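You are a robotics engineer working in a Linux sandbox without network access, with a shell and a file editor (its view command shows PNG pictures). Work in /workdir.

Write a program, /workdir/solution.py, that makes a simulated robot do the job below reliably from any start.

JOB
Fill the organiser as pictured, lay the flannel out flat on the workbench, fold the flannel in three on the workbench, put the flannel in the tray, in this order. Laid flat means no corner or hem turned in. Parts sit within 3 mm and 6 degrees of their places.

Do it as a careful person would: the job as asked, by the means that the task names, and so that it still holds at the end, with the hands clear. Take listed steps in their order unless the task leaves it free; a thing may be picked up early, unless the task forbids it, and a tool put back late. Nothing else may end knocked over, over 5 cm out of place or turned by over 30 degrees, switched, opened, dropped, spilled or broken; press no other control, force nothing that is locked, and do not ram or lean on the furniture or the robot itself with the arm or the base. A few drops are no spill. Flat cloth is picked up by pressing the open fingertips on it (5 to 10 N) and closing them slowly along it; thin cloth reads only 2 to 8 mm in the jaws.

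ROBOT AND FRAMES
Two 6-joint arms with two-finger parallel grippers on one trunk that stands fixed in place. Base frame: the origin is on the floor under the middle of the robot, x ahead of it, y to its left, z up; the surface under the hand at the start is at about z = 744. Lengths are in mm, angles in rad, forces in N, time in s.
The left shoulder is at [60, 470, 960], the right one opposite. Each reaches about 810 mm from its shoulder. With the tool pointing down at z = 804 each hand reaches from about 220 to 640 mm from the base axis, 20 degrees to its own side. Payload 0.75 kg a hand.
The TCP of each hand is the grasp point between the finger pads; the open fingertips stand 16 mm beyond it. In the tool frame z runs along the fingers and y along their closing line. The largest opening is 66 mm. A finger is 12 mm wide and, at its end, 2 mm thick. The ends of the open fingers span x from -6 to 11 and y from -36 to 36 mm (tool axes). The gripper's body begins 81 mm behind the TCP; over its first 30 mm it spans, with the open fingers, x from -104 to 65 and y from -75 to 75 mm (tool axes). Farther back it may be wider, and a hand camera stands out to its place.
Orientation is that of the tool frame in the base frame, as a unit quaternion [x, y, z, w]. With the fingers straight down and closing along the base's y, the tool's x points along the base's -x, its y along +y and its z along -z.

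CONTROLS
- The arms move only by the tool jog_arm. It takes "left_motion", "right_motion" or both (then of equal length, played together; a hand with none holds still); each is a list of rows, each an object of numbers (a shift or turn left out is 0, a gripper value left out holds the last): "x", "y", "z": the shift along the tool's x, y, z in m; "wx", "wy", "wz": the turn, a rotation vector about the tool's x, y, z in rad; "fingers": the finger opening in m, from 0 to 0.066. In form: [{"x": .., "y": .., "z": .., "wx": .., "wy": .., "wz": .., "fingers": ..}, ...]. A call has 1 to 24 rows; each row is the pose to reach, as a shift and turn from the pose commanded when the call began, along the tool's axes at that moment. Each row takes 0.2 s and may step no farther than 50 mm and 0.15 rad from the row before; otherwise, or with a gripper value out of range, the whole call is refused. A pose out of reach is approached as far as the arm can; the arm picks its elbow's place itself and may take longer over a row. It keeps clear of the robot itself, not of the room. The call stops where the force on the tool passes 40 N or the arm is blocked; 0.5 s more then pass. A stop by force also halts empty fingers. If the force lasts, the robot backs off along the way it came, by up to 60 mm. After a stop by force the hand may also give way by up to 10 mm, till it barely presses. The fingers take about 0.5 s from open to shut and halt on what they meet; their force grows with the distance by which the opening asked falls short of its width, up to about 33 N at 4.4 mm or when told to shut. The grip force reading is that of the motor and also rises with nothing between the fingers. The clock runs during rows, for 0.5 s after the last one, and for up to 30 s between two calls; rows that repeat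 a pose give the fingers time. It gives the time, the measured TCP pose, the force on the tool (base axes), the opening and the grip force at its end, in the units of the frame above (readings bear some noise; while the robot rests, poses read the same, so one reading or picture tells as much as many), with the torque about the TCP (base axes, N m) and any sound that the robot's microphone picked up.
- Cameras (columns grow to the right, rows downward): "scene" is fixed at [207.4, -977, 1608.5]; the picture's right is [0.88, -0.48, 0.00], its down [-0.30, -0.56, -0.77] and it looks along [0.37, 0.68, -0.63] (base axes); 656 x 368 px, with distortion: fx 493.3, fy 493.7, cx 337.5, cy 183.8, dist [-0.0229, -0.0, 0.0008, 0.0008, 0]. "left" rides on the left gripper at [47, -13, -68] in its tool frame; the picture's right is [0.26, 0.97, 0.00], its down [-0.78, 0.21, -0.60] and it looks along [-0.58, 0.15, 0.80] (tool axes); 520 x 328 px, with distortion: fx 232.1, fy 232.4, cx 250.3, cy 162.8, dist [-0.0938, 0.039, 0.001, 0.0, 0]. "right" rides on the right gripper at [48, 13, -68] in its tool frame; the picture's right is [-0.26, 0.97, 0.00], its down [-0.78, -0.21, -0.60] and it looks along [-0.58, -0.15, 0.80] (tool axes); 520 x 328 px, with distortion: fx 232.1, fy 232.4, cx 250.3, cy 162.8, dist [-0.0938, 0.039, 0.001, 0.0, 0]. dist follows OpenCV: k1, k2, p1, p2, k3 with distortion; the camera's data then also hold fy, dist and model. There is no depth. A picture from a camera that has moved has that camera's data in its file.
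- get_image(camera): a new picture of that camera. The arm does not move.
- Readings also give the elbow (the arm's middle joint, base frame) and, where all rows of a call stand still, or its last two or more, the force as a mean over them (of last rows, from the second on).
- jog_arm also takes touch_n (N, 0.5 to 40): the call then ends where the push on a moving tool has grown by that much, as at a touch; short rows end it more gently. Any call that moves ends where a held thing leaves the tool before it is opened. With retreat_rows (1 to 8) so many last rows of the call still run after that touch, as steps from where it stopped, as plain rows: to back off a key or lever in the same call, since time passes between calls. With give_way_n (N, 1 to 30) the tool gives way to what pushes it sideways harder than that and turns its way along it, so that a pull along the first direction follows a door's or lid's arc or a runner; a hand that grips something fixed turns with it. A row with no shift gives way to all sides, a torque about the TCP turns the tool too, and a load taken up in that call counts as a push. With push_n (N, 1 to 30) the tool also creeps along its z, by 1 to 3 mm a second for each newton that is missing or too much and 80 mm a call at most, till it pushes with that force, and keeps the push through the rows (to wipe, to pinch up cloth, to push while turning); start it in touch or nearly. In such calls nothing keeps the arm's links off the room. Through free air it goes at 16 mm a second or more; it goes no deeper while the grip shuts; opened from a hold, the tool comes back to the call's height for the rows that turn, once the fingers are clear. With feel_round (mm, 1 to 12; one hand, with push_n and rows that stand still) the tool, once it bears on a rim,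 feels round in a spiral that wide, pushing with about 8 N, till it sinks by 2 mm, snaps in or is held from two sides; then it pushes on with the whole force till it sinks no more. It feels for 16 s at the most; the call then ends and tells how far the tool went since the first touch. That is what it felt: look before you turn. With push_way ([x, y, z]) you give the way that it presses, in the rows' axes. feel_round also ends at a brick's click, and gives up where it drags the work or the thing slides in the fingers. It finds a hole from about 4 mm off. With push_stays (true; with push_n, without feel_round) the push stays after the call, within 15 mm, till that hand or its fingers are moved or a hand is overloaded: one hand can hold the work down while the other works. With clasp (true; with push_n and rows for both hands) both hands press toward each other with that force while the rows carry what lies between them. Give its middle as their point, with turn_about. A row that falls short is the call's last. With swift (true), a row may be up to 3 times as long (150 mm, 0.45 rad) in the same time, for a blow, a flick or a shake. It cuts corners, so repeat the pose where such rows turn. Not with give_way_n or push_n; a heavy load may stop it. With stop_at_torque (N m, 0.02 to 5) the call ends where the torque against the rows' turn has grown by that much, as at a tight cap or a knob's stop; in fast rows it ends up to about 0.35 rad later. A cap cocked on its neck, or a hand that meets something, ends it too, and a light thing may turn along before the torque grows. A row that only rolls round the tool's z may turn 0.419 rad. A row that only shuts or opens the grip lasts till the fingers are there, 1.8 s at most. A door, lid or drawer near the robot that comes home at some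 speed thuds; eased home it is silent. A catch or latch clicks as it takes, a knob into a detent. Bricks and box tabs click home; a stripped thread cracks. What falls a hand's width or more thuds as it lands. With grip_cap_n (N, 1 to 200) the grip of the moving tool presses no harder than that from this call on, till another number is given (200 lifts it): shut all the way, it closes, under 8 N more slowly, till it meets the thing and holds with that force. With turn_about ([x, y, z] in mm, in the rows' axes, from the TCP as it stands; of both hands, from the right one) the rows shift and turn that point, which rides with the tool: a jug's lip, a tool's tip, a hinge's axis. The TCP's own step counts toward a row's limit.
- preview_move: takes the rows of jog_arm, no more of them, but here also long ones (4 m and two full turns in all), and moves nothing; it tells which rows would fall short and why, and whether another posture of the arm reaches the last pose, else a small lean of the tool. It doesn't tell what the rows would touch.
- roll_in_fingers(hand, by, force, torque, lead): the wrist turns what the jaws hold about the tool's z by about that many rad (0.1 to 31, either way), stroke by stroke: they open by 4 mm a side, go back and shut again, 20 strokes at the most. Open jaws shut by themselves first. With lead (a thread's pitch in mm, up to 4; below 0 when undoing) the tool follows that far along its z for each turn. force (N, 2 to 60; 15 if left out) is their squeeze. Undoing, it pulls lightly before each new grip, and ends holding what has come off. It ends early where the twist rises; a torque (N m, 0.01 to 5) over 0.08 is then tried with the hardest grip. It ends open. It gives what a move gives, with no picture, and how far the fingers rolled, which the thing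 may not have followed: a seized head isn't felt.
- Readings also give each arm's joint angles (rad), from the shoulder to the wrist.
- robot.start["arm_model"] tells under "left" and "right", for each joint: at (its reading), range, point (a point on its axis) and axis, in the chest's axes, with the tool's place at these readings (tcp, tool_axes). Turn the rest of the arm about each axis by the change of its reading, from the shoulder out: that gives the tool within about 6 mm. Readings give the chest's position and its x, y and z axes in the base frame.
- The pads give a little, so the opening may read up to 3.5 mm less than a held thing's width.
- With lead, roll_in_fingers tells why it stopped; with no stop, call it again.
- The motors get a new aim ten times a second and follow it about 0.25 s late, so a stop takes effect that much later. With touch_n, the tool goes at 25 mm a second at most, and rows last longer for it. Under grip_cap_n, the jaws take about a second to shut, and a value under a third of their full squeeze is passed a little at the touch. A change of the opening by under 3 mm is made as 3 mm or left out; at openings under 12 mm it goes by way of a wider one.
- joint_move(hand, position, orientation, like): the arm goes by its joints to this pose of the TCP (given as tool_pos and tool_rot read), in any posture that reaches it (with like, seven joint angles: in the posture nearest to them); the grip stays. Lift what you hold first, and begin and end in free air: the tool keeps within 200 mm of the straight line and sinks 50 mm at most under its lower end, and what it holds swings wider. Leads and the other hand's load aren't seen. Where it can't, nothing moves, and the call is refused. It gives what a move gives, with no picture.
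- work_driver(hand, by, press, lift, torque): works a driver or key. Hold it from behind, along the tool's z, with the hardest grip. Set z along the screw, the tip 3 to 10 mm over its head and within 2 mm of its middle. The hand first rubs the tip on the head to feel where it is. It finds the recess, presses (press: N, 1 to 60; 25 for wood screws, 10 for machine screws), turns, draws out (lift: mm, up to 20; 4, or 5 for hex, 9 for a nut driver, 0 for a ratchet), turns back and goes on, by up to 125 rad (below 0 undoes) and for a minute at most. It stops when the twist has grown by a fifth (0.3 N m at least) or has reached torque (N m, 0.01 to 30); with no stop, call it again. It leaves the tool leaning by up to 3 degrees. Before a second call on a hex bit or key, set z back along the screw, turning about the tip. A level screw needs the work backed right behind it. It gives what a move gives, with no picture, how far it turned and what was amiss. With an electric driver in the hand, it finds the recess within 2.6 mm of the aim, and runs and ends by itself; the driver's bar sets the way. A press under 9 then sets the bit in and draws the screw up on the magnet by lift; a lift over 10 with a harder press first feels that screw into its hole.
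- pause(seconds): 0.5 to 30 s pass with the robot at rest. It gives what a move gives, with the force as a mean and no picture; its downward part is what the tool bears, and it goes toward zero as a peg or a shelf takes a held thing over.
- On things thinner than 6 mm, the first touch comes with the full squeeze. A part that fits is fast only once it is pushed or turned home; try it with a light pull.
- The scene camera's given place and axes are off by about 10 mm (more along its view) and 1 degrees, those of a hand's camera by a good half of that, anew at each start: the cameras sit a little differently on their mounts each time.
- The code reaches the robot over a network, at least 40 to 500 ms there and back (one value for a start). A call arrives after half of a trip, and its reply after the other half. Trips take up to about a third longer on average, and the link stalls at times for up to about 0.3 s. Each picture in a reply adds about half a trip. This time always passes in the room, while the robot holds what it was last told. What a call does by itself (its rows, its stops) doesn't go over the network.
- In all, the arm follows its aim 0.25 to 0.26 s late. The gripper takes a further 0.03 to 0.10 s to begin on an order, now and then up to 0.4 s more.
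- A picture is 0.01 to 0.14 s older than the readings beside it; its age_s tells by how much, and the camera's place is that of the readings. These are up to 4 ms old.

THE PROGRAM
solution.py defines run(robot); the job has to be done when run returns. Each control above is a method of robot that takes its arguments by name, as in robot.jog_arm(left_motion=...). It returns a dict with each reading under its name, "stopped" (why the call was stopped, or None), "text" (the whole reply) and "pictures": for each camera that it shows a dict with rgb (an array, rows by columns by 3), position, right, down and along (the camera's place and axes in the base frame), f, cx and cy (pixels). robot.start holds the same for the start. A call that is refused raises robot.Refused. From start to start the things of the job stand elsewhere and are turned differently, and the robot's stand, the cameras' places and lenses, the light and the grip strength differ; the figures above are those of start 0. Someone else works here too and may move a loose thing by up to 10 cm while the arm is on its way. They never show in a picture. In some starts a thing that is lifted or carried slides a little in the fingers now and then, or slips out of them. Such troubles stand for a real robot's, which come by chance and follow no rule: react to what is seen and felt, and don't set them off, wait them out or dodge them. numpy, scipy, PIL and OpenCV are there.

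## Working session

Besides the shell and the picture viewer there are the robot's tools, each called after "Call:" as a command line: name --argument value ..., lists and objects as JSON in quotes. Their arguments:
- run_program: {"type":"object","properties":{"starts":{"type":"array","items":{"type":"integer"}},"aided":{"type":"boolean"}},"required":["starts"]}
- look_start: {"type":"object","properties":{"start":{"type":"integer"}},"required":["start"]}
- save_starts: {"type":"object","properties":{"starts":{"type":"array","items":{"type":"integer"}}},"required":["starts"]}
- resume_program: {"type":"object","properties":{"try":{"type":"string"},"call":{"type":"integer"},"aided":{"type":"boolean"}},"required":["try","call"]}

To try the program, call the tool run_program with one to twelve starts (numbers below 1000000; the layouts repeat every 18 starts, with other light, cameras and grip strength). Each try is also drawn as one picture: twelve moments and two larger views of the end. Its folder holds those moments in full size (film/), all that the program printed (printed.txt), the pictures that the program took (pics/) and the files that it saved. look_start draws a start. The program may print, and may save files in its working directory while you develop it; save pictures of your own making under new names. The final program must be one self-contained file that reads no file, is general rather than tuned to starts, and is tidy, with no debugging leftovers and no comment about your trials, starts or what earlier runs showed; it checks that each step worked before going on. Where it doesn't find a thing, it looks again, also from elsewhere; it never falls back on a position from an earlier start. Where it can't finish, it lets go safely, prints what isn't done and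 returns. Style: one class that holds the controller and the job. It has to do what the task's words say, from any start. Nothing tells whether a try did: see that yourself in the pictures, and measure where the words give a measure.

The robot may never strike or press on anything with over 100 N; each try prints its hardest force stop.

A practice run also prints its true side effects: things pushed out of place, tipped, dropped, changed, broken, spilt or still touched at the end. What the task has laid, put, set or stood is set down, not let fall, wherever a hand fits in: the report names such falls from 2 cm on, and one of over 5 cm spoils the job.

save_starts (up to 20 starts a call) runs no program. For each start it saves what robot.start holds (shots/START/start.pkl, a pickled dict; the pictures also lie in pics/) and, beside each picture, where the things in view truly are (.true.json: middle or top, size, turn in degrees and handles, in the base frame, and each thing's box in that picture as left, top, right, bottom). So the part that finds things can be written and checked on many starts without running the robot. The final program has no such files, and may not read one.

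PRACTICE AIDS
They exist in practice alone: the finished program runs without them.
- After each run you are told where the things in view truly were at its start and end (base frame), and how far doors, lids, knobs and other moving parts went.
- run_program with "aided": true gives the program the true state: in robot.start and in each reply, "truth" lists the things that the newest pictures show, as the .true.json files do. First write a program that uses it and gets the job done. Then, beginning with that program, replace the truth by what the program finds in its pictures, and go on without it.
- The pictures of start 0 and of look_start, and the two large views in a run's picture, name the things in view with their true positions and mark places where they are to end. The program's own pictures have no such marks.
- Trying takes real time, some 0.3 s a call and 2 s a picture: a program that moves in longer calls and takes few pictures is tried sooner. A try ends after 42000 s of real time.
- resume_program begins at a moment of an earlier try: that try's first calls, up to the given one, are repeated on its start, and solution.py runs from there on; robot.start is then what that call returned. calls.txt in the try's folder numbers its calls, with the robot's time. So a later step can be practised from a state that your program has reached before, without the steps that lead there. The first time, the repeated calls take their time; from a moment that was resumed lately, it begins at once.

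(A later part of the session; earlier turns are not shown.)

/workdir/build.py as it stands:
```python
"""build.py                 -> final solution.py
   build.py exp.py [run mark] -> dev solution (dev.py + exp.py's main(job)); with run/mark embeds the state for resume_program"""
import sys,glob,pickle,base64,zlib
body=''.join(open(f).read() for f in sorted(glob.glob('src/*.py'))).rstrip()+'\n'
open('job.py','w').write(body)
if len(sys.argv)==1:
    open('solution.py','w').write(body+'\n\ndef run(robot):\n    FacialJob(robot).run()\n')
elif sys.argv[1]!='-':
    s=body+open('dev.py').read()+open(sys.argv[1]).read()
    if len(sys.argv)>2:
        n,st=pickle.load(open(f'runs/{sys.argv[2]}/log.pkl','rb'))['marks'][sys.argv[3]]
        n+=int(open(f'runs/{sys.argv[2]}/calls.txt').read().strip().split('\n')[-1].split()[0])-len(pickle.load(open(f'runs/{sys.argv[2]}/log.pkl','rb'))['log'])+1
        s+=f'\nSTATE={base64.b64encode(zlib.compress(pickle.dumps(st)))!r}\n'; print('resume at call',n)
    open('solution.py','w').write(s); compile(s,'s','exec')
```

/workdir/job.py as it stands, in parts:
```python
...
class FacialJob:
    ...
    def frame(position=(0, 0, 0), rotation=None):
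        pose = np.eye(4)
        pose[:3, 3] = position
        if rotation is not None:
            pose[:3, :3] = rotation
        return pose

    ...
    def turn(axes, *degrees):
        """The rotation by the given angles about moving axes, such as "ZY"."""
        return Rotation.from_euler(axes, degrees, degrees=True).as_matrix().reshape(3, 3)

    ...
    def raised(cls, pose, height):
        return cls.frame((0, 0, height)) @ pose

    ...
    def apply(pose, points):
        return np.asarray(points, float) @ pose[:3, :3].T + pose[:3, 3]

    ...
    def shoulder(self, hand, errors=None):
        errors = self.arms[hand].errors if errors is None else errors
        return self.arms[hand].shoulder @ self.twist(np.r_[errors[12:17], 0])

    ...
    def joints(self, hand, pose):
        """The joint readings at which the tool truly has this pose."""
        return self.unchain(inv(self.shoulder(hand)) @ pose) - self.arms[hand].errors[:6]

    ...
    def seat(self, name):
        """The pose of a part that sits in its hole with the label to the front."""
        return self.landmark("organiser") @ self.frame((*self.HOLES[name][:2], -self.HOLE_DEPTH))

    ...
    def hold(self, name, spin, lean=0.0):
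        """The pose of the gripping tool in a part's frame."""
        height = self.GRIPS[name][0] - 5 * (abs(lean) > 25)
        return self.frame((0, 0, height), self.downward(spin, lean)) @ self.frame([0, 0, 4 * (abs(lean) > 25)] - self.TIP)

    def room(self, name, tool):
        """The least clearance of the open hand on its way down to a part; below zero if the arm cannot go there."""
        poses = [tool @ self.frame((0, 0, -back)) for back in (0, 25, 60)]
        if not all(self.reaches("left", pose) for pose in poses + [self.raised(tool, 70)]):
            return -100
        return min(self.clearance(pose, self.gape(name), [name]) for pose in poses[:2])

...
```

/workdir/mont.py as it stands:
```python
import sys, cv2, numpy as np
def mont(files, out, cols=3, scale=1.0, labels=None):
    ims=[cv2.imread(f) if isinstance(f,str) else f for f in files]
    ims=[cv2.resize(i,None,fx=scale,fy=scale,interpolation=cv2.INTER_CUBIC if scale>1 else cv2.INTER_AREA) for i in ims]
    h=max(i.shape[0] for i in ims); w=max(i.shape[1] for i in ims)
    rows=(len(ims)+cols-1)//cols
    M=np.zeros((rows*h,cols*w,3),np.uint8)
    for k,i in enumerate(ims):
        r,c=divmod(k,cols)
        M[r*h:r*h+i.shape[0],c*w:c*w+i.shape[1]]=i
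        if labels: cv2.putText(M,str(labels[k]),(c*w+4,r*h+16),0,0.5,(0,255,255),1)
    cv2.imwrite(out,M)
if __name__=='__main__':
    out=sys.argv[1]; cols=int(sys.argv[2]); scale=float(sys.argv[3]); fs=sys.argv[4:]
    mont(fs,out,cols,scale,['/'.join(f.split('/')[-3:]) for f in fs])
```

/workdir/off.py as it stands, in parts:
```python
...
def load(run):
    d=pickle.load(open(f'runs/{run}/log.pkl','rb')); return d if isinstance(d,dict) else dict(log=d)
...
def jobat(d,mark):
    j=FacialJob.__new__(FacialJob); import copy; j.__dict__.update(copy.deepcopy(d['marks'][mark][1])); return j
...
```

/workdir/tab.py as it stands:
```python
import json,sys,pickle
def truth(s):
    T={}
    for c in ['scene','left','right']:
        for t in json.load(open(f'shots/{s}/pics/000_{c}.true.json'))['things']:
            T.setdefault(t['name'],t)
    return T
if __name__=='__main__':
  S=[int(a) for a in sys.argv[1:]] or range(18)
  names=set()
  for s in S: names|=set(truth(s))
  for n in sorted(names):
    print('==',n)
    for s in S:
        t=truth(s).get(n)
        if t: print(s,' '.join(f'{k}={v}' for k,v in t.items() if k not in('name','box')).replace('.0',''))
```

```bash
cd /workdir && cat src/70_seecloth.py src/80_cloth.py
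```

```text
    # ------------------------------------------------------------------ seeing the flannel

    LENGTH, WIDTH, THICKNESS = 390.0, 245.0, 3.0
    FOLDED_ONCE, FOLDED = 268.0, 136.0
    CELL = 2.0

    def on_bench(self, x, y, yaw=0.0):
        return self.frame((x, y, self.bench), self.turn("Z", yaw))

    def map_cloth(self, views):
        """The flannel from above, with the pose and size of a rectangle round it; None if too little of it shows."""
        points = self.grid(self.frame((480, 0, self.bench + self.THICKNESS)), (400, 660), self.CELL)
        painted = self.paint(views, "flannel", points)
        mask = cv2.morphologyEx((painted > 0).astype(np.uint8), cv2.MORPH_CLOSE, np.ones((3, 3), np.uint8))
        contour = max(cv2.findContours(mask, cv2.RETR_EXTERNAL, cv2.CHAIN_APPROX_NONE)[0], key=cv2.contourArea, default=None)
        if contour is None or cv2.contourArea(contour) < 1000:
            return None
        mask = cv2.drawContours(np.zeros_like(mask), [contour], 0, 1, -1)
        outline = points[contour[:, 0, 1], contour[:, 0, 0]]
        centre, size, angle = cv2.minAreaRect(outline[:, :2].astype(np.float32))
        boxes = [(self.wrap(angle + 90 * quarter, 180), np.roll(size, quarter)) for quarter in (0, 1)]
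        yaw, size = min(boxes, key=lambda box: abs(box[1][1] - self.WIDTH) + 0.6 * abs(box[0]))
        return SimpleNamespace(
            views=views, points=points[mask > 0], outline=outline, pose=self.on_bench(*centre, yaw), size=size,
            depths=cv2.distanceTransform(mask, cv2.DIST_L2, 5)[mask > 0] * self.CELL,
            unseen=points[(cv2.dilate(mask, np.ones((9, 9), np.uint8)) > 0) & (painted == 0)],
            share=mask.sum() * self.CELL ** 2 / (self.LENGTH * self.WIDTH))

    def roughness(self, cloth, points):
        """How much the shading changes at points of the flannel; it is small where one layer lies flat."""
        total, count = 0.0, 1e-3
        for view in cloth.views:
            shade = np.log(cv2.GaussianBlur(view.grey, (0, 0), 1.0) + 10)
            pixels = self.project(view, points[:, None] + [(3, 0, 0), (-3, 0, 0), (0, 3, 0), (0, -3, 0)])
            clear = self.sample(cv2.erode(view.clear, np.ones((7, 7))), pixels).min(1)
            total, count = total + clear * np.ptp(self.sample(shade, pixels), axis=1), count + clear
        return 100 * total / count

    def cloth_corners(self, cloth):
        """The outline's sharp corners in turn, each with its place, the two ways its edges go and its roughness."""
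        outline, corners = cloth.outline, []
        arms = [self.unit(np.roll(outline, shift, 0) - outline) for shift in (14, -14)]
        sharpness = np.where(np.cross(*arms)[:, 2] < 0, (arms[0] * arms[1]).sum(1), -1)
        while sharpness.max() > -0.5:
            at = sharpness.argmax()
            sharpness[(at + np.arange(-14, 15)) % len(outline)] = -1
            edges = [outline[(at + way * np.arange(4, 20)) % len(outline)] for way in (-1, 1)]
            ways = [self.unit(edge[8:].mean(0) - edge[:8].mean(0)) for edge in edges]
            shares = np.linalg.lstsq(np.c_[ways[0], -ways[1]], edges[1].mean(0) - edges[0].mean(0), rcond=None)[0]
            place = outline[at] + (edges[0].mean(0) + shares[0] * ways[0] - outline[at]).clip(-5, 5)
            close = (norm(cloth.points - place, axis=1) < 70) & (cloth.depths > 9)
            rough = np.percentile(np.r_[self.roughness(cloth, cloth.points[close]), 99], 85)
            corners.append(SimpleNamespace(at=at, place=place, ways=ways, rough=rough))
        return sorted(corners, key=lambda corner: corner.at)

    def see_cloth(self, near, hand="left"):
        """Look round a point, and if need be all over the bench, till the flannel's whole outline has been seen."""
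        elsewhere = [self.on_bench(x, y)[:3, 3] for y in (100, -100, -300, 300) for x in (350, 600)]
        views, cloth = [], None
        for count in range(10):
            spot = near if count < 2 else cloth.unseen[len(cloth.unseen) // 2] if cloth else elsewhere.pop(0)
            views += filter(None, [self.visit(hand, spot, 380, self.SIDE[hand] * (-90, -10, 50)[count % 3], 20)])
            cloth = self.map_cloth(views) if count and views else None
            if cloth and len(cloth.unseen) < 12 * count:
                break
        self.park(hand)
        if cloth is None:
            raise self.Trouble("the flannel was not found")
        self.cloth = cloth
        self.note_cloth()
        return cloth

    def drift(self, view, point):
        """How far a close picture shows the flannel round a point to be from where it was mapped; None if it is gone."""
        points, play = self.grid(self.frame(point), 62, 1), 18
        now = self.paint([view], "flannel", points)[play:-play, play:-play]
        scores = cv2.matchTemplate(np.sign(self.paint(self.cloth.views, "flannel", points)), now, cv2.TM_CCORR)
        shifts = -self.grid(self.frame(), play, 1).reshape(-1, 3)
        scores = scores.ravel() / (np.abs(now).sum() + 1) - norm(shifts, axis=1) / 400
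        self.say('drift', shifts[scores.argmax()], round(scores.max(), 2))
        return shifts[scores.argmax()] if scores.max() > 0.75 else None

    def end_corners(self, cloth, end):
        """Where the edges of a flat or folded flannel meet at its far (1) or near (-1) end, by hand."""
        pose, size, corners = cloth.pose, cloth.size, {}
        for hand, side in self.SIDE.items():
            x, y, _ = (self.apply(inv(pose), cloth.outline) * [end, side, 1]).T
            on_end = (x > 0) & (np.abs(size[1] / 2 - y - 50) < 20)
            on_side = (y > 0) & (np.abs(size[0] / 2 - x - 40) < 20)
            reach = [np.median(np.r_[values, whole / 2]) + 1 for values, whole in zip((x[on_end], y[on_side]), size)]
            corners[hand] = self.apply(pose, (end * reach[0], side * reach[1], 0))
        return corners

    def dent(self, cloth):
        """How far the flannel falls short, at the most, of the straight edges between its four corners."""
        far, near = (self.end_corners(cloth, end) for end in (1, -1))
        corners = np.array([far["left"], far["right"], near["right"], near["left"]])
        edges = np.linspace(corners, np.roll(corners, 1, 0), 20).reshape(-1, 3)
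        return max(norm((cloth.points - point)[:, :2], axis=1).min() for point in edges)

    def is_oblong(self, cloth, length, within, dent):
        """Whether the flannel shows as a rectangle of its full width and this length."""
        far, near = (self.end_corners(cloth, end) for end in (1, -1))
        misfits = [norm(far[hand] - near[hand]) - length for hand in self.HANDS]
        misfits += [norm(hem["left"] - hem["right"]) - self.WIDTH for hem in (far, near)]
        self.say('oblong', np.round(misfits), round(self.dent(cloth)))
        return np.abs(misfits).max() < within and self.dent(cloth) < dent

    def find_hem(self, cloth):
        """The corners of a short side that lies free and flat, by hand; None if there is no such side."""
        corners, hems = self.cloth_corners(cloth), []
        for right, left in zip(corners, corners[1:] + corners[:1]):
            hem = {"left": left.place, "right": right.place}
            x, y, _ = self.apply(inv(self.hem_pose(hem)), cloth.points).T
            band = (np.abs(y) < 100) & (np.abs(x + 28) < 18)
            if (abs(norm(left.place - right.place) - self.WIDTH + 10) < 25 and x[np.abs(y) < 100].max(initial=0) < 20
                    and band.sum() * self.CELL ** 2 > 0.85 * 200 * 36):
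                hems.append((np.percentile(self.roughness(cloth, cloth.points[(x > -60) & (cloth.depths > 9)]), 92), hem))
        self.say('hems', [round(float(h[0]), 1) for h in hems])
        rough, hem = min(hems, key=lambda item: item[0], default=(np.inf, None))
        return hem if rough < 6 else None

    def hem_pose(self, hem):
        """The pose of the middle of a hem, with y toward its left corner."""
        return self.on_bench(*(hem["left"] + hem["right"])[:2] / 2, self.wrap(self.bearing(hem["left"] - hem["right"]) - 90))

    def margins(self, points):
        """How far points on the bench lie from its front edge and from what stands on it."""
        flat = points.reshape(-1, 3) * [1, 1, 0] + [0, 0, self.bench]
        margins = [self.apply(inv(self.front), flat)[:, 0]]
        for name in self.places:
            margins.append(self.outside(*(np.abs(self.apply(inv(self.landmark(name)), flat))[:, :2] - self.LANDMARKS[name][:2]).T))
        return np.min(margins, axis=0).reshape(points.shape[:-1])

    def plan_lane(self, views):
        """Choose where the flannel is to lie flat: with room all round, and its far corners near to both arms."""
        self.front = self.find_border([view for view in views if view.camera[0, 3] > 320], "bench", self.on_bench(230, 50), 600)
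        if self.front is None:
            raise self.Trouble("the edge of the workbench was not found")
        self.front = self.front @ self.frame((4, 0, 0))
        best, step = -np.inf, 4
        for yaw in range(-20, 21, 2):
            pose = self.on_bench(450, 50, yaw)
            points = self.grid(pose, 400, step)
            shape = np.ones([round(size / step) + 1 for size in (self.LENGTH, self.WIDTH)], np.uint8)
            room = cv2.erode(self.margins(points).astype(np.float32), shape, borderValue=-999)
            reach = np.max([norm(points + pose[:3, :3] @ (self.LENGTH / 2, side * self.SPAN / 2, 0)
                                 - self.arms[hand].shoulder[:3, 3], axis=-1) for hand, side in self.SIDE.items()], axis=0)
            scores = 8 * np.minimum(room, 14) + 2 * np.minimum(room, 28) - reach
            if scores.max() > best:
                best, self.lane = scores.max(), self.frame(points.reshape(-1, 3)[scores.argmax()], pose[:3, :3])

    # ------------------------------------------------------------------ handling the flannel

    # With a corner pinched in each hand: the distance between the fingertips, and how far they are from the hem.
    SPAN, BITE = 192.0, 22.0
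    SHORTEST_REACH, LONGEST_REACH = 235.0, 735.0
    # How much length the flannel's sag takes up when it is dragged by a raised hem.
    SLACK = 29.0

    def tip_pose(self, point, yaw, pitch=0.0):
        """The tool pose that has the fingertips at a point."""
        return self.frame(point, self.downward(yaw, pitch)) @ self.frame(-self.TIP)

    def touch_pose(self, hand, point, yaw, steepest=36):
        """A tool pose with both fingertips on the cloth round a point, pitched as little as will do; or None."""
        point = np.r_[point[:2], self.bench + self.THICKNESS]
        for pitch, astray in sorted(itertools.product(range(-steepest, steepest + 1, 3), range(-18, 19, 3)),
                                    key=lambda option: abs(option[0]) + 3 * abs(option[1])):
            pose = self.tip_pose(point, yaw + astray, pitch)
            if self.reaches(hand, pose) and self.joints(hand, self.raised(pose, 40))[2] > 0.5:
                return pose
        return None

    def leaning(self, hand, point, rotation):
        """The tool pose with the fingertips at a point, leant away from the shoulder as far as the reach needs."""
        axis = self.unit(np.cross(point - self.arms[hand].shoulder[:3, 3], [0, 0, 1]))
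        for lean in np.radians(np.arange(0, 70, 2)):
            pose = self.frame(point, Rotation.from_rotvec(axis * lean).as_matrix() @ rotation) @ self.frame(-self.TIP)
            if self.joints(hand, pose)[2] > 0.8 - 0.4 * lean:
                break
        return pose

    def press(self, poses, opening, force):
        """Take a last look at the cloth and press the open fingertips on it. Tells whether it was still there."""
        self.travel({hand: [self.raised(pose, height) for height in (150, 80)] for hand, pose in poses.items()},
                    180, dict.fromkeys(poses, opening), grip_cap_n=200)
        for hand, pose in poses.items():
            shift = self.drift(self.look(hand), self.apply(pose, self.TIP))
            if shift is None:
                return False
            self.arms[hand].drift = self.frame(shift)
        poses = {hand: self.arms[hand].drift @ pose for hand, pose in poses.items()}
        self.travel({hand: [self.raised(pose, 20)] for hand, pose in poses.items()}, 80, free=False)
        for _ in range(2):
            self.travel({hand: [self.pressing(hand, pose, force)] for hand, pose in poses.items()}, 40, free=False)
            self.say('pressed', *[round((self.tool(hand) - pose)[2, 3], 1) for hand, pose in poses.items()])
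            for hand, pose in poses.items():
                rise = np.clip((self.tool(hand) - pose)[2, 3], -6, 8)
                poses[hand], self.arms[hand].drift = self.raised(pose, rise), self.raised(self.arms[hand].drift, rise)
        return True

    def pinch(self, poses, opening=50.0, force=7.0):
        """Press the open fingertips on the cloth and close them slowly. Tells whether every hand holds cloth."""
        if not self.press(poses, opening, force):
            return False
        aims = {hand: self.arms[hand].aim for hand in poses}
        for rows in (10, 3, 2, 1):
            fingers = {hand: np.linspace(self.arms[hand].opening, 0, rows + 1)[1:] for hand in poses}
            if not self.send({hand: [aim] * rows for hand, aim in aims.items()}, fingers):
                break
        self.st('pinched')
        return self.holding_cloth(poses)

    def holding_cloth(self, hands):
        return all(self.arms[hand].opening > 0.8 for hand in hands)

    def lead_cloth(self, stops, speed=70):
        """Move the hands that hold cloth through a list of poses by hand. Tells whether they have kept hold of it."""
        for poses in stops:
            for _ in range(3):
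                stopped = self.travel({hand: [pose] for hand, pose in poses.items()}, speed, free=False)
                self.st('led')
                if not self.holding_cloth(poses):
                    return False
                if not stopped:
                    break
        return True

    def slide(self, point, change):
        """Press open fingers on a point of the flannel and slide it along the bench by a change of pose."""
        turn, plans = np.clip(self.bearing(change[:, 0]), -60, 60), []
        for (hand, side), yaw in itertools.product(self.SIDE.items(), range(-90, 91, 15)):
            poses = [self.touch_pose(hand, point + (self.apply(change, point) - point) * share, yaw + turn * share)
                     for share in np.linspace(0, 1, 5)]
            if all(pose is not None for pose in poses):
                room = min(self.clearance(pose, ignore=["bench"]) for pose in poses)
                plans.append((min(room, 15) - 100 * max(pose[2, 2] for pose in poses) - abs(yaw) / 30, hand, poses))
        if not plans:
            raise self.Trouble("the flannel is out of reach")
        _, hand, poses = max(plans, key=lambda plan: plan[0])
        self.say('slide', hand, point, self.apply(change, point) - point, round(turn))
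        if self.press({hand: poses[0]}, self.WIDE, 5):
            poses = [self.arms[hand].drift @ pose for pose in poses]
            self.move(hand, *[self.pressing(hand, pose, 5) for pose in poses], speed=50, free=False)
            self.st('slid')
            self.move(hand, self.raised(poses[-1], 60), speed=80, free=False)
        self.park(hand)

    def pull_to(self, pose, length, goal):
        """Slide the flat or folded flannel from a pose to a goal by its leading part, so that it does not buckle."""
        way = self.apply(inv(pose), goal[:3, 3])
        inner = np.array([length / 2 - 65, self.WIDTH / 2 - 65, 1])
        self.slide(self.apply(pose, way / np.abs(way / inner).max(initial=1e-6)), goal @ inv(pose))

    def corner_poses(self, hem, end):
        """Tool poses for pinching up the corners of a far (1) or near (-1) hem across; None if there is no room."""
        frame, poses = self.hem_pose(hem), {}
        for hand, side in self.SIDE.items():
            point = hem[hand] - 9 * (end * frame[:3, 0] + side * frame[:3, 1])
            overhang = 11 - self.apply(inv(self.front), point)[0]
            pose = self.touch_pose(hand, point + max(overhang, 0) * self.front[:3, 0],
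                                   self.bearing(frame[:, 0]) - side * (90 - 45 * end), 33)
            if pose is None or overhang > 10 or self.clearance(pose, 50, ["bench"]) < 2:
                return None
            poses[hand] = pose
        return poses if abs(self.bearing(frame[:, 0])) < 35 else None

    def along_hem(self, frame, ahead, height, yaw=45.0, pitch=0.0, span=SPAN):
        """Poses for both hands that hold a hem's corners ahead of a frame on the bench."""
        return {hand: self.leaning(hand, self.apply(self.arms[hand].drift @ frame, (ahead, side * span / 2, height)),
                                   self.downward(self.bearing(frame[:, 0]) - side * yaw, pitch))
                for hand, side in self.SIDE.items()}

    def release(self, *hands):
        """Open the fingers just above the bench and take the hands away."""
        self.grip(dict.fromkeys(hands, 54), 6)
        self.travel({hand: [self.raised(self.tool(hand), 50) @ self.frame((0, 0, -30))] for hand in hands}, 80)
        self.park(*hands)
        self.grip(dict.fromkeys(hands, self.WIDE))

    def lay_out(self, hem):
        """Hang the flannel up by the pinched hem and trail it out along the lane."""
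        far = self.lane @ self.frame((self.LENGTH / 2 - self.BITE, 0, 0))
        while any(norm((self.apply(far, (0, side * self.SPAN / 2, 0)) - self.arms[hand].shoulder[:3, 3])[:2])
                  > self.LONGEST_REACH for hand, side in self.SIDE.items()):
            far = far @ self.frame((-4, 0, 0))
        stops = [self.along_hem(self.hem_pose(hem), *stop) for stop in [(-25, 50), (-70, 220)]]
        stops += [self.along_hem(far, *stop) for stop in [(-390, 420), (-350, 340), (-160, 165), (0, 15)]]
        self.lead_cloth(stops, 110)
        self.release(*self.HANDS)

    def spread(self):
        """Lay the flannel out flat in the lane."""
        for _ in range(5):
            cloth = self.cloth
            clear = self.margins(cloth.outline).min() > -4
            if clear and self.is_oblong(cloth, self.LENGTH + 3, 14, 11):
                return
            pose = self.hem_pose(self.end_corners(cloth, 1)) @ self.frame((-self.LENGTH / 2, 0, 0))
            if cloth.share > 0.75 and self.margins(cloth.outline).min() < 3 and norm((pose - self.lane)[:3, 3]) > 8:
                self.pull_to(pose, self.LENGTH, self.lane)
            else:
                hem = self.find_hem(cloth)
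                if hem is None:
                    raise self.Trouble("no hem")
                poses = self.corner_poses(hem, 1)
                if poses is None:
                    pose = self.hem_pose(hem)
                    self.slide(self.apply(pose, (-115, -20, 0)), self.lane @ self.frame((20, 0, 0)) @ inv(pose))
                elif self.pinch(poses):
                    self.lay_out(hem)
                else:
                    self.release(*self.HANDS)
            self.see_cloth(self.lane[:3, 3])
            self.mark(f'spread{_}')
        raise self.Trouble("the flannel would not lie flat")

    def fold_over(self, hem, end, distance, height):
        """Take the pinched far (1) or near (-1) hem over in an arc and lay it down so far along the flannel.

        By the near hem, the flannel is first drawn in, so that its far corners come within easy reach.
        """
        frame = self.hem_pose(hem)

        def stop(ahead, above, share, span=self.SPAN):
            return self.along_hem(frame, -end * ahead, above, 90 + 90 * end * (share - 0.5),
                                  -24 * np.sqrt(4 * share * (1 - share)), span)

        stops = [stop(35, 35, 0), stop(0.33 * distance, 80, 0.3)]
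        if end < 0:
            back = np.clip(frame[0, 3] - self.SHORTEST_REACH, -self.BITE, 40)
            stops = [stop(self.BITE, 40, 0), stop(-back, 110, 0)]
            frame = frame @ self.frame((-back - self.BITE - self.SLACK, 0, 0))
        self.lead_cloth(stops + [stop(0.5 * distance, 95, 0.5), stop(0.7 * distance, 75, 0.8), stop(distance - 28, height, 1)])
        sweep = [stop(distance - 28 + 7 * step, height, 1, self.SPAN + 8 * step) for step in range(1, 9)]
        self.follow({hand: [poses[hand] for poses in sweep] for hand in self.HANDS},
                    dict.fromkeys(self.HANDS, np.minimum(np.arange(1, 9) * 12, 36)), free=False)
        self.release(*self.HANDS)

    def fold(self, end):
        """Fold in the near (-1) third, or the far (1) one over it. Tells whether the outline is then as it should be."""
        before, after = (self.LENGTH, self.FOLDED_ONCE) if end < 0 else (self.FOLDED_ONCE, self.FOLDED)
        for _ in range(4):
            pose = self.cloth.pose
            hem, other = (self.end_corners(self.cloth, way) for way in (end, -end))
            length = norm((self.hem_pose(hem) - self.hem_pose(other))[:3, 3])
            poses = self.corner_poses(hem, end)
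            if poses is None:
                self.pull_to(pose, length, self.lane @ self.frame(((length - self.LENGTH) / 2 + 8, 0, 0)))
            elif self.pinch(poses):
                self.fold_over(hem, end, length if end > 0 else length - 141, 21 if end > 0 else 14)
            else:
                self.release(*self.HANDS)
            if not self.is_oblong(self.see_cloth(self.lane[:3, 3]), before, 22, 16):
                break
        return self.is_oblong(self.cloth, after, 22, 16)
```

```bash
cd /workdir && cat src/85_tray.py src/90_run.py; cat off.py oc.sh o2.py; cat sub.py
```

```text
    # ------------------------------------------------------------------ the flannel into the tray

    SCOOP = 36.0

    def scooping(self, end, flip, opening):
        """The tool pose that has one fingertip on the folded flannel and the other on the bench beyond its end."""
        roll = np.degrees(np.arcsin(3 * self.THICKNESS / max(opening, 28)))
        return self.dangling(end, flip, -self.SCOOP, 3 * self.THICKNESS, roll) @ self.frame((0, -flip * opening / 2, 0))

    def dangling(self, frame, flip, ahead, height, roll=0.0):
        """The tool pose that holds an end of the folded flannel square across a frame's x axis."""
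        return frame @ self.frame((ahead, 0, height), self.downward(90 * flip, 0, roll * flip)) @ self.frame(-self.TIP)

    def dangle_along(self, hand, frame, flip, stops):
        """Such poses for a list of stops, each rolled as the reach needs; None if one is out of reach."""
        poses = []
        for ahead, height, roll in stops:
            options = (self.dangling(frame, flip, ahead, height, roll + more) for more in sorted(range(-48, 49, 4), key=abs))
            poses.append(next((pose for pose in options if self.reaches(hand, pose) and self.joints(hand, pose)[2] > 0.5), None))
        return None if any(pose is None for pose in poses) else poses

    def into_tray(self, hand, flip, heading):
        """Poses that trail the hanging flannel out along the tray, the way that is nearest to a heading; or None."""
        x, y, yaw = self.places["tray"]
        frame = self.on_bench(x, y, heading + self.wrap(yaw - heading, 180))
        return self.dangle_along(hand, frame, flip, [(-120, 258, 0), (-120, 218, 0), (-20, 125, 0), (96, 16, 15)])

    def plan_stowing(self):
        """The hand, the end of the folded flannel and the way into the tray that need the least turn and lean."""
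        far, near = (self.end_corners(self.cloth, way) for way in (1, -1))
        plans = []
        for hand, (corner, side), flip, heading in itertools.product(self.HANDS, self.SIDE.items(), (1, -1), (0, 180)):
            end = self.on_bench(*(far[corner] + near[corner])[:2] / 2, self.bearing(side * self.cloth.pose[:, 1]))
            grip = self.scooping(end, flip, 50)
            lift = self.dangle_along(hand, end, flip, [(-26, 60, 15), (-30, 160, 0), (-40, 258, 0)])
            lay = self.into_tray(hand, flip, heading)
            if lift and lay and self.reaches(hand, grip) and self.clearance(grip, 50, ["bench"]) > 0:
                turn = self.joints(hand, lay[0])[5] - self.joints(hand, lift[-1])[5]
                plans.append((abs(turn) / 10 + sum(pose[2, 2] for pose in lift + lay), hand, end, flip, heading, lift))
        return min(plans, key=lambda plan: plan[0])[1:] if plans else None

    def scoop(self, hand, end, flip):
        """Pin all layers with one fingertip and push their edge up against it with the other. Tells whether they are held."""
        if not self.press({hand: self.scooping(end, flip, 50)}, 50, 8):
            return False
        for _ in range(4):
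            openings = np.r_[np.arange(self.arms[hand].opening - 4, 8, -4), 4, 0, 0]
            poses = [self.arms[hand].drift @ self.scooping(end, flip, max(opening, 8)) for opening in openings]
            if not self.follow({hand: [self.pressing(hand, pose, 8) for pose in poses]}, {hand: openings}, free=False):
                break
        self.st('scooped')
        return self.arms[hand].opening > 4

    def in_tray(self, cloth):
        """Whether the flannel's outline lies within the tray's rim."""
        excess = np.abs(self.apply(inv(self.landmark("tray")), cloth.outline))[:, :2] - self.LANDMARKS["tray"][:2]
        self.say('in tray', excess.max(0))
        return excess.max() < 0

    def stow(self):
        """Put the folded flannel in the tray. Tells whether it lies there, still folded."""
        for _ in range(4):
            self.find_tray()
            plan = self.plan_stowing()
            if plan is None:
                raise self.Trouble("the flannel cannot be carried to the tray")
            hand, end, flip, heading, lift = plan
            self.say('stow', hand, self.place_of(end), flip, heading)
            if self.scoop(hand, end, flip):
                lay = self.into_tray(hand, flip, heading)
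                if self.lead_cloth([{hand: pose} for pose in lift + lay[:1]]):
                    self.relocate([self.look(hand)], "tray")
                    self.lead_cloth([{hand: pose} for pose in self.into_tray(hand, flip, heading) or lay])
            self.release(hand)
            cloth = self.see_cloth(self.landmark("tray")[:3, 3], "right")
            if not self.is_oblong(cloth, self.FOLDED, 26, 18):
                return False
            if self.in_tray(cloth):
                return True
        return False

    def find_tray(self):
        """Look whether the tray still stands where it did, and search for it if it is not there."""
        views = [self.visit("right", self.landmark("tray")[:3, 3], 400, yaw, 20) for yaw in (90, 10)]
        if not self.relocate([view for view in views if view], "tray"):
            raise self.Trouble("the tray was not found")

    # ------------------------------------------------------------------ the job

    def run(self):
        views = self.survey()
        self.mark('surveyed')
        for name in self.HOLES:
            self.place(name)
        self.park("left")
        self.grip({"left": self.WIDE})
        self.mark('filled')
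        cloth = self.see_cloth(self.apply(self.landmark("board"), (40, -290, 0)))
        self.plan_lane(views + cloth.views)
        self.say('lane', self.place_of(self.lane), 'front', self.place_of(self.front))
        self.mark('lane')
        self.flannel()

    def flannel(self):
        self.spread()
        self.mark('flat')
        self.say('fold1', self.fold(-1))
        self.mark('fold1')
        self.say('fold2', self.fold(1))
        self.mark('fold2')
        self.say('stowed', self.stow())
import pickle,sys,time,numpy as np,cv2
from types import SimpleNamespace as NS
from numpy.linalg import inv,norm
from job import FacialJob
from tab import truth
from mont import mont
np.set_printoptions(precision=1,suppress=True,linewidth=200)
def load(run):
    d=pickle.load(open(f'runs/{run}/log.pkl','rb')); return d if isinstance(d,dict) else dict(log=d)
def newjob(log): return FacialJob(NS(start=log[0]))
def replay(j,log):
    for n,r in enumerate(log):
        if 'time_s' in r: j.read(r)
        for h in j.HANDS:
            if h in r.get('pictures',{}):
                v=j.develop(h,r['pictures'][h]); v.n=n; v.truth={t['name']:t for t in r.get('truth',[])}; yield v
def show(v,pts=(),s=2,cols=((0,255,0),(0,0,255),(255,0,0),(0,255,255),(255,0,255),(255,255,0)),shade=False):
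    im=v.rgb[...,::-1].clip(0,255)
    if shade: im=im+(1-v.clear[...,None])*[0,0,60]
    im=cv2.resize(im.clip(0,255).astype(np.uint8),None,fx=s,fy=s,interpolation=cv2.INTER_CUBIC)
    for k,P in enumerate(pts):
        for u,w in np.reshape(P,(-1,2)):
            x,y=int(round((u+.5)*s-.5)),int(round((w+.5)*s-.5))
            if 0<=x<im.shape[1] and 0<=y<im.shape[0]: im[y:y+1+(s>3),x:x+1+(s>3)]=cols[k%len(cols)]
    return im
def runs(): return ['005_start0','005_start7','005_start15']+[f'006_start{s}' for s in (1,2,3,5,6,8,9)]
def jobat(d,mark):
    j=FacialJob.__new__(FacialJob); import copy; j.__dict__.update(copy.deepcopy(d['marks'][mark][1])); return j
def viewat(j,log,n):
    m=n
    while 'time_s' not in log[m]: m-=1
    j.read(log[m]); h=[c for c in log[n]['pictures'] if c!='scene'][0]; v=j.develop(h,log[n]['pictures'][h]); v.n=n; v.truth={t['name']:t for t in log[n].get('truth',[])}; return v
TN = {'cleanser': 'cleanser bottle', 'toner': 'rose toner flask', 'serum': 'serum dropper bottle', 'clay pot': 'clay mask pot', 'cup': 'mask mixing cup', 'eye balm': 'eye balm pot'}
def crop(j,v,name,pose,half=45,s=3,reach=2):
    pts=[j.hull(v,name,pose,c,j.sunk(name))[1] for c in j.SHAPES[name]]; rows,_=j.trace(v,name,pose,reach)
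    im=show(v,[j.project(v,j.apply(pose,rows[:,:3])),rows[:,3:5]],s); c=j.project(v,j.apply(pose,[0,0,j.size(name)[0]/2]))
    return cv2.getRectSubPix(im,(2*half*s,2*half*s),tuple(np.round(c*s)+.5))
for d in runs/$1*; do echo "== $d"; (grep -q 'MARK filled' $d/out.txt && sed -n '/MARK filled/,$p' $d/out.txt || cat $d/out.txt) | sed -E 's/array//g; s/ +/ /g; s/\[ /[/g; s/ \]/]/g; s/\b0\././g; s/, /,/g; s/([0-9]{2})\.[0-9]?([] ])/\1\2/g; s/ F\[[^]]*\]//g; s/^\[[0-9]+\] (drift|hems|MARK|pinched|led|pressed|oblong|slid|scooped|in tray) /~\1 /' | grep -Ev "${2:-ZZZ}" | tr '\n' '\r' | sed 's/\r~/; /g' | tr '\r' '\n'; done
"""o2.py RUN: short digest of the filling"""
import sys,glob,re
for d in sorted(glob.glob(f'runs/{sys.argv[1]}*')):
    o='== '+d[5:]; L=open(d+'/out.txt').read().split('\n')
    for l in L:
        w=re.sub(r'[\[\]]',' ',l).split()
        if len(w)<2: continue
        k=w[1]
        if k=='inspected': o+=f'\n {w[0]} {w[2]}'+(f' tilt{w[-1]}' if w[-1]!='0' else '')
        elif k=='last': o+=f' L{w[3]}'*(float(w[3])<.5)
        elif k=='plan': o+=f' p{w[3]}/{min(float(w[4]),float(w[5]))}'*(min(float(w[4]),float(w[5]))<5)
        elif k=='held': o+=(' H('+' '.join(w[2:-1])+')')*(float(w[3])<.58 or abs(float(w[8]))>3 or abs(float(w[6]))>4)
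        elif k=='hole': o+=f' hole{w[2]}/{w[3]}'*(float(w[3])<.8)
        elif k=='at': o+=' v'
        elif k=='seat': o+=f' S{w[-6]}'*(float(w[-6])<.6)
        elif k=='label': o+=f' lab{w[2]}({w[3]})/{w[-1]}'.replace('.0','')
        elif k=='turn': o+=' TURN'
        elif k=='stand': o+=' REPOS'+w[-7]
        elif k in('in','carry','MARK') or k.startswith('{'): pass
        else: o+=' | '+l.strip()[:110]
    print(re.sub(r'\n (\d+ \w+) v( lab\S+)?(?=\n|$)',r'; \1\2',o))
"""sub(file, name, text): replace a method (or append it); rep(file, old, new)"""
import re,glob
def path(f): return glob.glob(f'src/{f}*.py')[0]
def sub(f,name,text):
    p=path(f); s=open(p).read(); m=re.search(r'(    @\w+\n)?    def %s\(.*?(?=\n\n    (?:def |@|# |[A-Z_]+ =)|\Z)'%name,s,re.S); text=text.strip('\n')
    if m: s=(s[:m.start()]+text+s[m.end():]) if text else s[:m.start()].rstrip('\n')+s[m.end():]
    else: s=s.rstrip('\n')+'\n\n'+text
    open(p,'w').write(s.rstrip('\n')+'\n')
def rep(f,old,new):
    p=path(f); s=open(p).read(); assert s.count(old)>=1,(f,old); open(p,'w').write(s.replace(old,new))
def cut(f,a,b,new):
    p=path(f); s=open(p).read(); i=s.index(a); k=s.index(b,i); open(p,'w').write(s[:i]+new+s[k:])
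```

```bash
cd /workdir && python3 build.py - && cat > t26.py <<'E'
from off import *
d=load('036_start44'); print(list(d['marks']))
j=jobat(d,'surveyed'); j.say=print
print({k:np.round(v) for k,v in j.places.items()}, j.bench)
for n in ('cleanser','toner'): j.parts[n]=j.seat(n)
for name in j.HOLES:
    s=j.seat(name); print(name, s[:3,3], norm((s[:3,3]-j.arms['left'].shoulder[:3,3])[:2]))
    for lean in (0,):
        t=s@j.hold(name,0,lean)
        print([ (j.joints('left',j.raised(t,h))[2]*100).round() for h in (0,25,60,70,100,130)], [round(j.room(name,s@j.hold(name,sp,lean))) for sp in range(-180,180,30)])
E
python3 t26.py; cat t19.py | head -30; python3 - <<'E'
import pickle,numpy as np
L=pickle.load(open('/workdir/tmp/lay.pkl','rb')); print(type(L)); 
print(L if len(str(L))<300 else str(L)[:600])
E
```

```text
['surveyed']
{'organiser': array([600., 362.,  -0.]), 'leaflet': array([831., 243.,  -5.]), 'tray': array([ 485., -199.,   -6.]), 'board': array([505., 362.,  -0.])} 742.4077999629185
cleanser [630.4 427.6 760.4] 571.9906826559089
[np.float64(81.0), np.float64(78.0), np.float64(70.0), np.float64(67.0), np.float64(56.0), np.float64(34.0)] [-100, 5, 17, 24, 17, 5, 10, 10, 23, 24, 23, 10]
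toner [630.  361.6 760.4] 580.2329544363289
[np.float64(72.0), np.float64(68.0), np.float64(59.0), np.float64(55.0), np.float64(38.0), np.float64(20.0)] [9, 6, 22, 22, 22, 6, 9, 3, 18, 22, 18, 3]
serum [629.6 295.6 760.4] 595.7174009399499
[np.float64(47.0), np.float64(40.0), np.float64(20.0), np.float64(20.0), np.float64(20.0), np.float64(20.0)] [-100, -100, -100, -100, -100, -100, -100, -100, -100, -100, -100, -100]
clay pot [570.4 428.  760.4] 512.146223980259
[np.float64(130.0), np.float64(128.0), np.float64(124.0), np.float64(123.0), np.float64(118.0), np.float64(111.0)] [-100, 10, -3, -6, -8, 9, 10, 9, -8, -6, -3, 10]
cup [570.  362.  760.4] 521.3354918917145
[np.float64(124.0), np.float64(122.0), np.float64(118.0), np.float64(116.0), np.float64(111.0), np.float64(104.0)] [11, 11, -3, -3, -6, 7, 11, 7, -6, -3, -3, 11]
eye balm [569.6 296.  760.4] 538.5161422601128
[np.float64(112.0), np.float64(110.0), np.float64(106.0), np.float64(104.0), np.float64(99.0), np.float64(91.0)] [8, 8, 8, 8, 8, 8, 8, 8, 8, 8, 8, 8]
from off import *
import glob,os
j=FacialJob
if not os.path.exists('tmp/lay.pkl'):
    A={s:truth(s) for s in range(18)}
    for f in sorted(glob.glob('runs/0[02][0-9]_*/log.pkl')):
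        s=int(f.split('start')[1].split('/')[0])%18
        if 'facial leaflet' in A[s]: continue
        for r in load(f.split('/')[1])['log']:
            for t in (r.get('truth',[]) if isinstance(r,dict) else []): A[s].setdefault(t['name'],t)
    pickle.dump(A,open('tmp/lay.pkl','wb'))
A=pickle.load(open('tmp/lay.pkl','rb')); ims=[]; lab=[]
for s in range(18):
    T=A[s]; best=(-1e9,); im=np.full((220,330,3),255,np.uint8)
    def px(P): P=np.array(P); return np.round(np.stack([(500-P[...,1])/3,(820-P[...,0])/3],-1)).astype(np.int32)
    def box(F,h,c): cv2.polylines(im,[px(j.apply(F,np.array([(1,1,0),(1,-1,0),(-1,-1,0),(-1,1,0)])*[h[0]/2,h[1]/2,0]))],True,c)
    def dist(n,P):
        t=T[n]; c=t.get('centre',t.get('top')); F=j.frame((*c[:2],0),j.turn('Z',t['yaw'])); q=j.apply(inv(F),P); box(F,t['size'],(0,0,0))
        return j.outside(np.abs(q[...,0])-t['size'][0]/2,np.abs(q[...,1])-t['size'][1]/2)
    for yaw in range(-40,41,2):
        P=j.grid(j.frame((450,50,0),j.turn('Z',yaw)),(400,400),5)
        D=np.min([dist(n,P) for n in('tray','facial kit board','facial leaflet') if n in T]+[-dist('workbench',P)],0).astype(np.float32)
        C=cv2.erode(D,np.ones((79,49),np.uint8),borderValue=-99); R=j.turn('Z',yaw)
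        far=np.max([norm((P+R@[173,sd*97,0]-[60,sd*470,0]),axis=-1) for sd in(1,-1)],0)
        S=np.minimum(C,12)*8+np.minimum(C,25)*2-far; k=np.unravel_index(S.argmax(),S.shape)
        if S[k]>best[0]: best=(round(S[k]),P[k],yaw,round(float(C[k])),round(far[k]))
    box(j.frame(best[1],j.turn('Z',best[2])),(390,245),(200,0,150))
    for y in(470,-470): cv2.circle(im,tuple(px((60,y))),730//3,(0,160,0))
    cv2.putText(im,f'{s}: yaw {best[2]} c{best[3]} r{best[4]}',(100,14),0,.45,(0,0,255)); ims.append(im)
mont(ims,'tmp/a.png',6,1)
<class 'dict'>
{0: {'cleanser bottle': {'name': 'cleanser bottle', 'centre': [406.0, 219.0, 796.0], 'size': [38.0, 38.0, 88.0], 'yaw': -88.0, 'tilt': 0, 'foot_top_z': [752.0, 840.0], 'box': [197, 137, 214, 164]}, 'rose toner flask': {'name': 'rose toner flask', 'centre': [407.0, 470.0, 761.0], 'size': [34.0, 34.0, 84.0], 'yaw': -13.0, 'tilt': 90, 'foot_top_z': [744.0, 778.0]}, 'serum dropper bottle': {'name': 'serum dropper bottle', 'centre': [331.0, 353.0, 791.0], 'size': [27.0, 27.0, 78.0], 'yaw': -50.0, 'tilt': 0, 'foot_top_z': [752.0, 830.0], 'box': [164, 121, 175, 138]}, 'clay mask pot': {'name': 'clay 
```

```bash
cd /workdir && cat > t27.py <<'E'
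from off import *
A=pickle.load(open('tmp/lay.pkl','rb')); J=FacialJob
for s in range(18):
    o=A[s]['facial organiser']; F=J.frame((*o['centre'][:2],0),J.turn('Z',o['yaw']+90)); p=J.apply(F,(30,-66,0))
    print(s,o['centre'],o['yaw']+90,p[:2],round(norm(p[:2]-(60,470))), 'bench',A[s]['workbench'].get('top',[0,0,0])[2], 'tray',A[s]['tray']['centre'][:2],A[s]['tray']['yaw'])
E
python3 t27.py
```

```text
0 [532.0, 300.0, 765.0] 2.0 [564.3 235.1] 556 bench 744.0 tray [488.0, -311.0] -115.0
1 [491.0, 399.0, 761.0] 6.0 [527.7 336.5] 486 bench 740.0 tray [507.0, -285.0] -109.0
2 [493.0, 374.0, 759.0] 7.0 [530.8 312.1] 497 bench 738.0 tray [486.0, -319.0] -64.0
3 [532.0, 253.0, 767.0] -1.0 [560.8 186.5] 576 bench 746.0 tray [446.0, -424.0] -108.0
4 [539.0, 390.0, 757.0] -1.0 [567.8 323.5] 529 bench 736.0 tray [432.0, -193.0] -103.0
5 [547.0, 456.0, 754.0] -1.0 [575.8 389.5] 522 bench 733.0 tray [427.0, -93.0] -84.0
6 [495.0, 372.0, 751.0] 7.0 [532.8 310.1] 499 bench 730.0 tray [472.0, -188.0] -106.0
7 [527.0, 392.0, 756.0] 1.0 [558.1 326.5] 518 bench 735.0 tray [450.0, -217.0] -94.0
8 [601.0, 359.0, 766.0] -1.0 [629.8 292.5] 597 bench 745.0 tray [489.0, -199.0] -96.0
9 [541.0, 331.0, 765.0] 1.0 [572.1 265.5] 551 bench 744.0 tray [508.0, -341.0] -82.0
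10 [482.0, 374.0, 754.0] 2.0 [514.3 309.1] 482 bench 733.0 tray [465.0, -198.0] -85.0
11 [510.0, 392.0, 763.0] 5.0 [545.6 328.9] 506 bench 742.0 tray [481.0, -220.0] -114.0
12 [555.0, 396.0, 757.0] -2.0 [582.7 329. ] 541 bench 736.0 tray [453.0, -218.0] -115.0
13 [518.0, 398.0, 769.0] 6.0 [554.7 335.5] 513 bench 748.0 tray [473.0, -276.0] -89.0Traceback (most recent call last):
  File "/workdir/t27.py", line 4, in <module>
    o=A[s]['facial organiser']; F=J.frame((*o['centre'][:2],0),J.turn('Z',o['yaw']+90)); p=J.apply(F,(30,-66,0))
      ~~~~^^^^^^^^^^^^^^^^^^^^
KeyError: 'facial organiser'
```

```bash
cd /workdir && sed -i "s/for s in range(18):/for s in range(14,18):\n    if 'facial organiser' not in A[s]: print(s,A[s]['facial kit board']); continue/" t27.py && python3 t27.py
```

```text
14 {'name': 'facial kit board', 'centre': [462.0, 300.0, 750.0], 'size': [240.0, 340.0, 8.0], 'yaw': -91.0, 'tilt': 0, 'foot_top_z': [746.0, 754.0], 'box': [215, 202, 316, 267]}
15 [524.0, 317.0, 753.0] 2.0 [556.3 252.1] 542 bench 732.0 tray [481.0, -264.0] -105.0
16 [532.0, 365.0, 756.0] 0.0 [562. 299.] 530 bench 735.0 tray [475.0, -214.0] -88.0
17 [563.0, 420.0, 756.0] -6.0 [585.9 351.2] 539 bench 735.0 tray [430.0, -260.0] -93.0
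```

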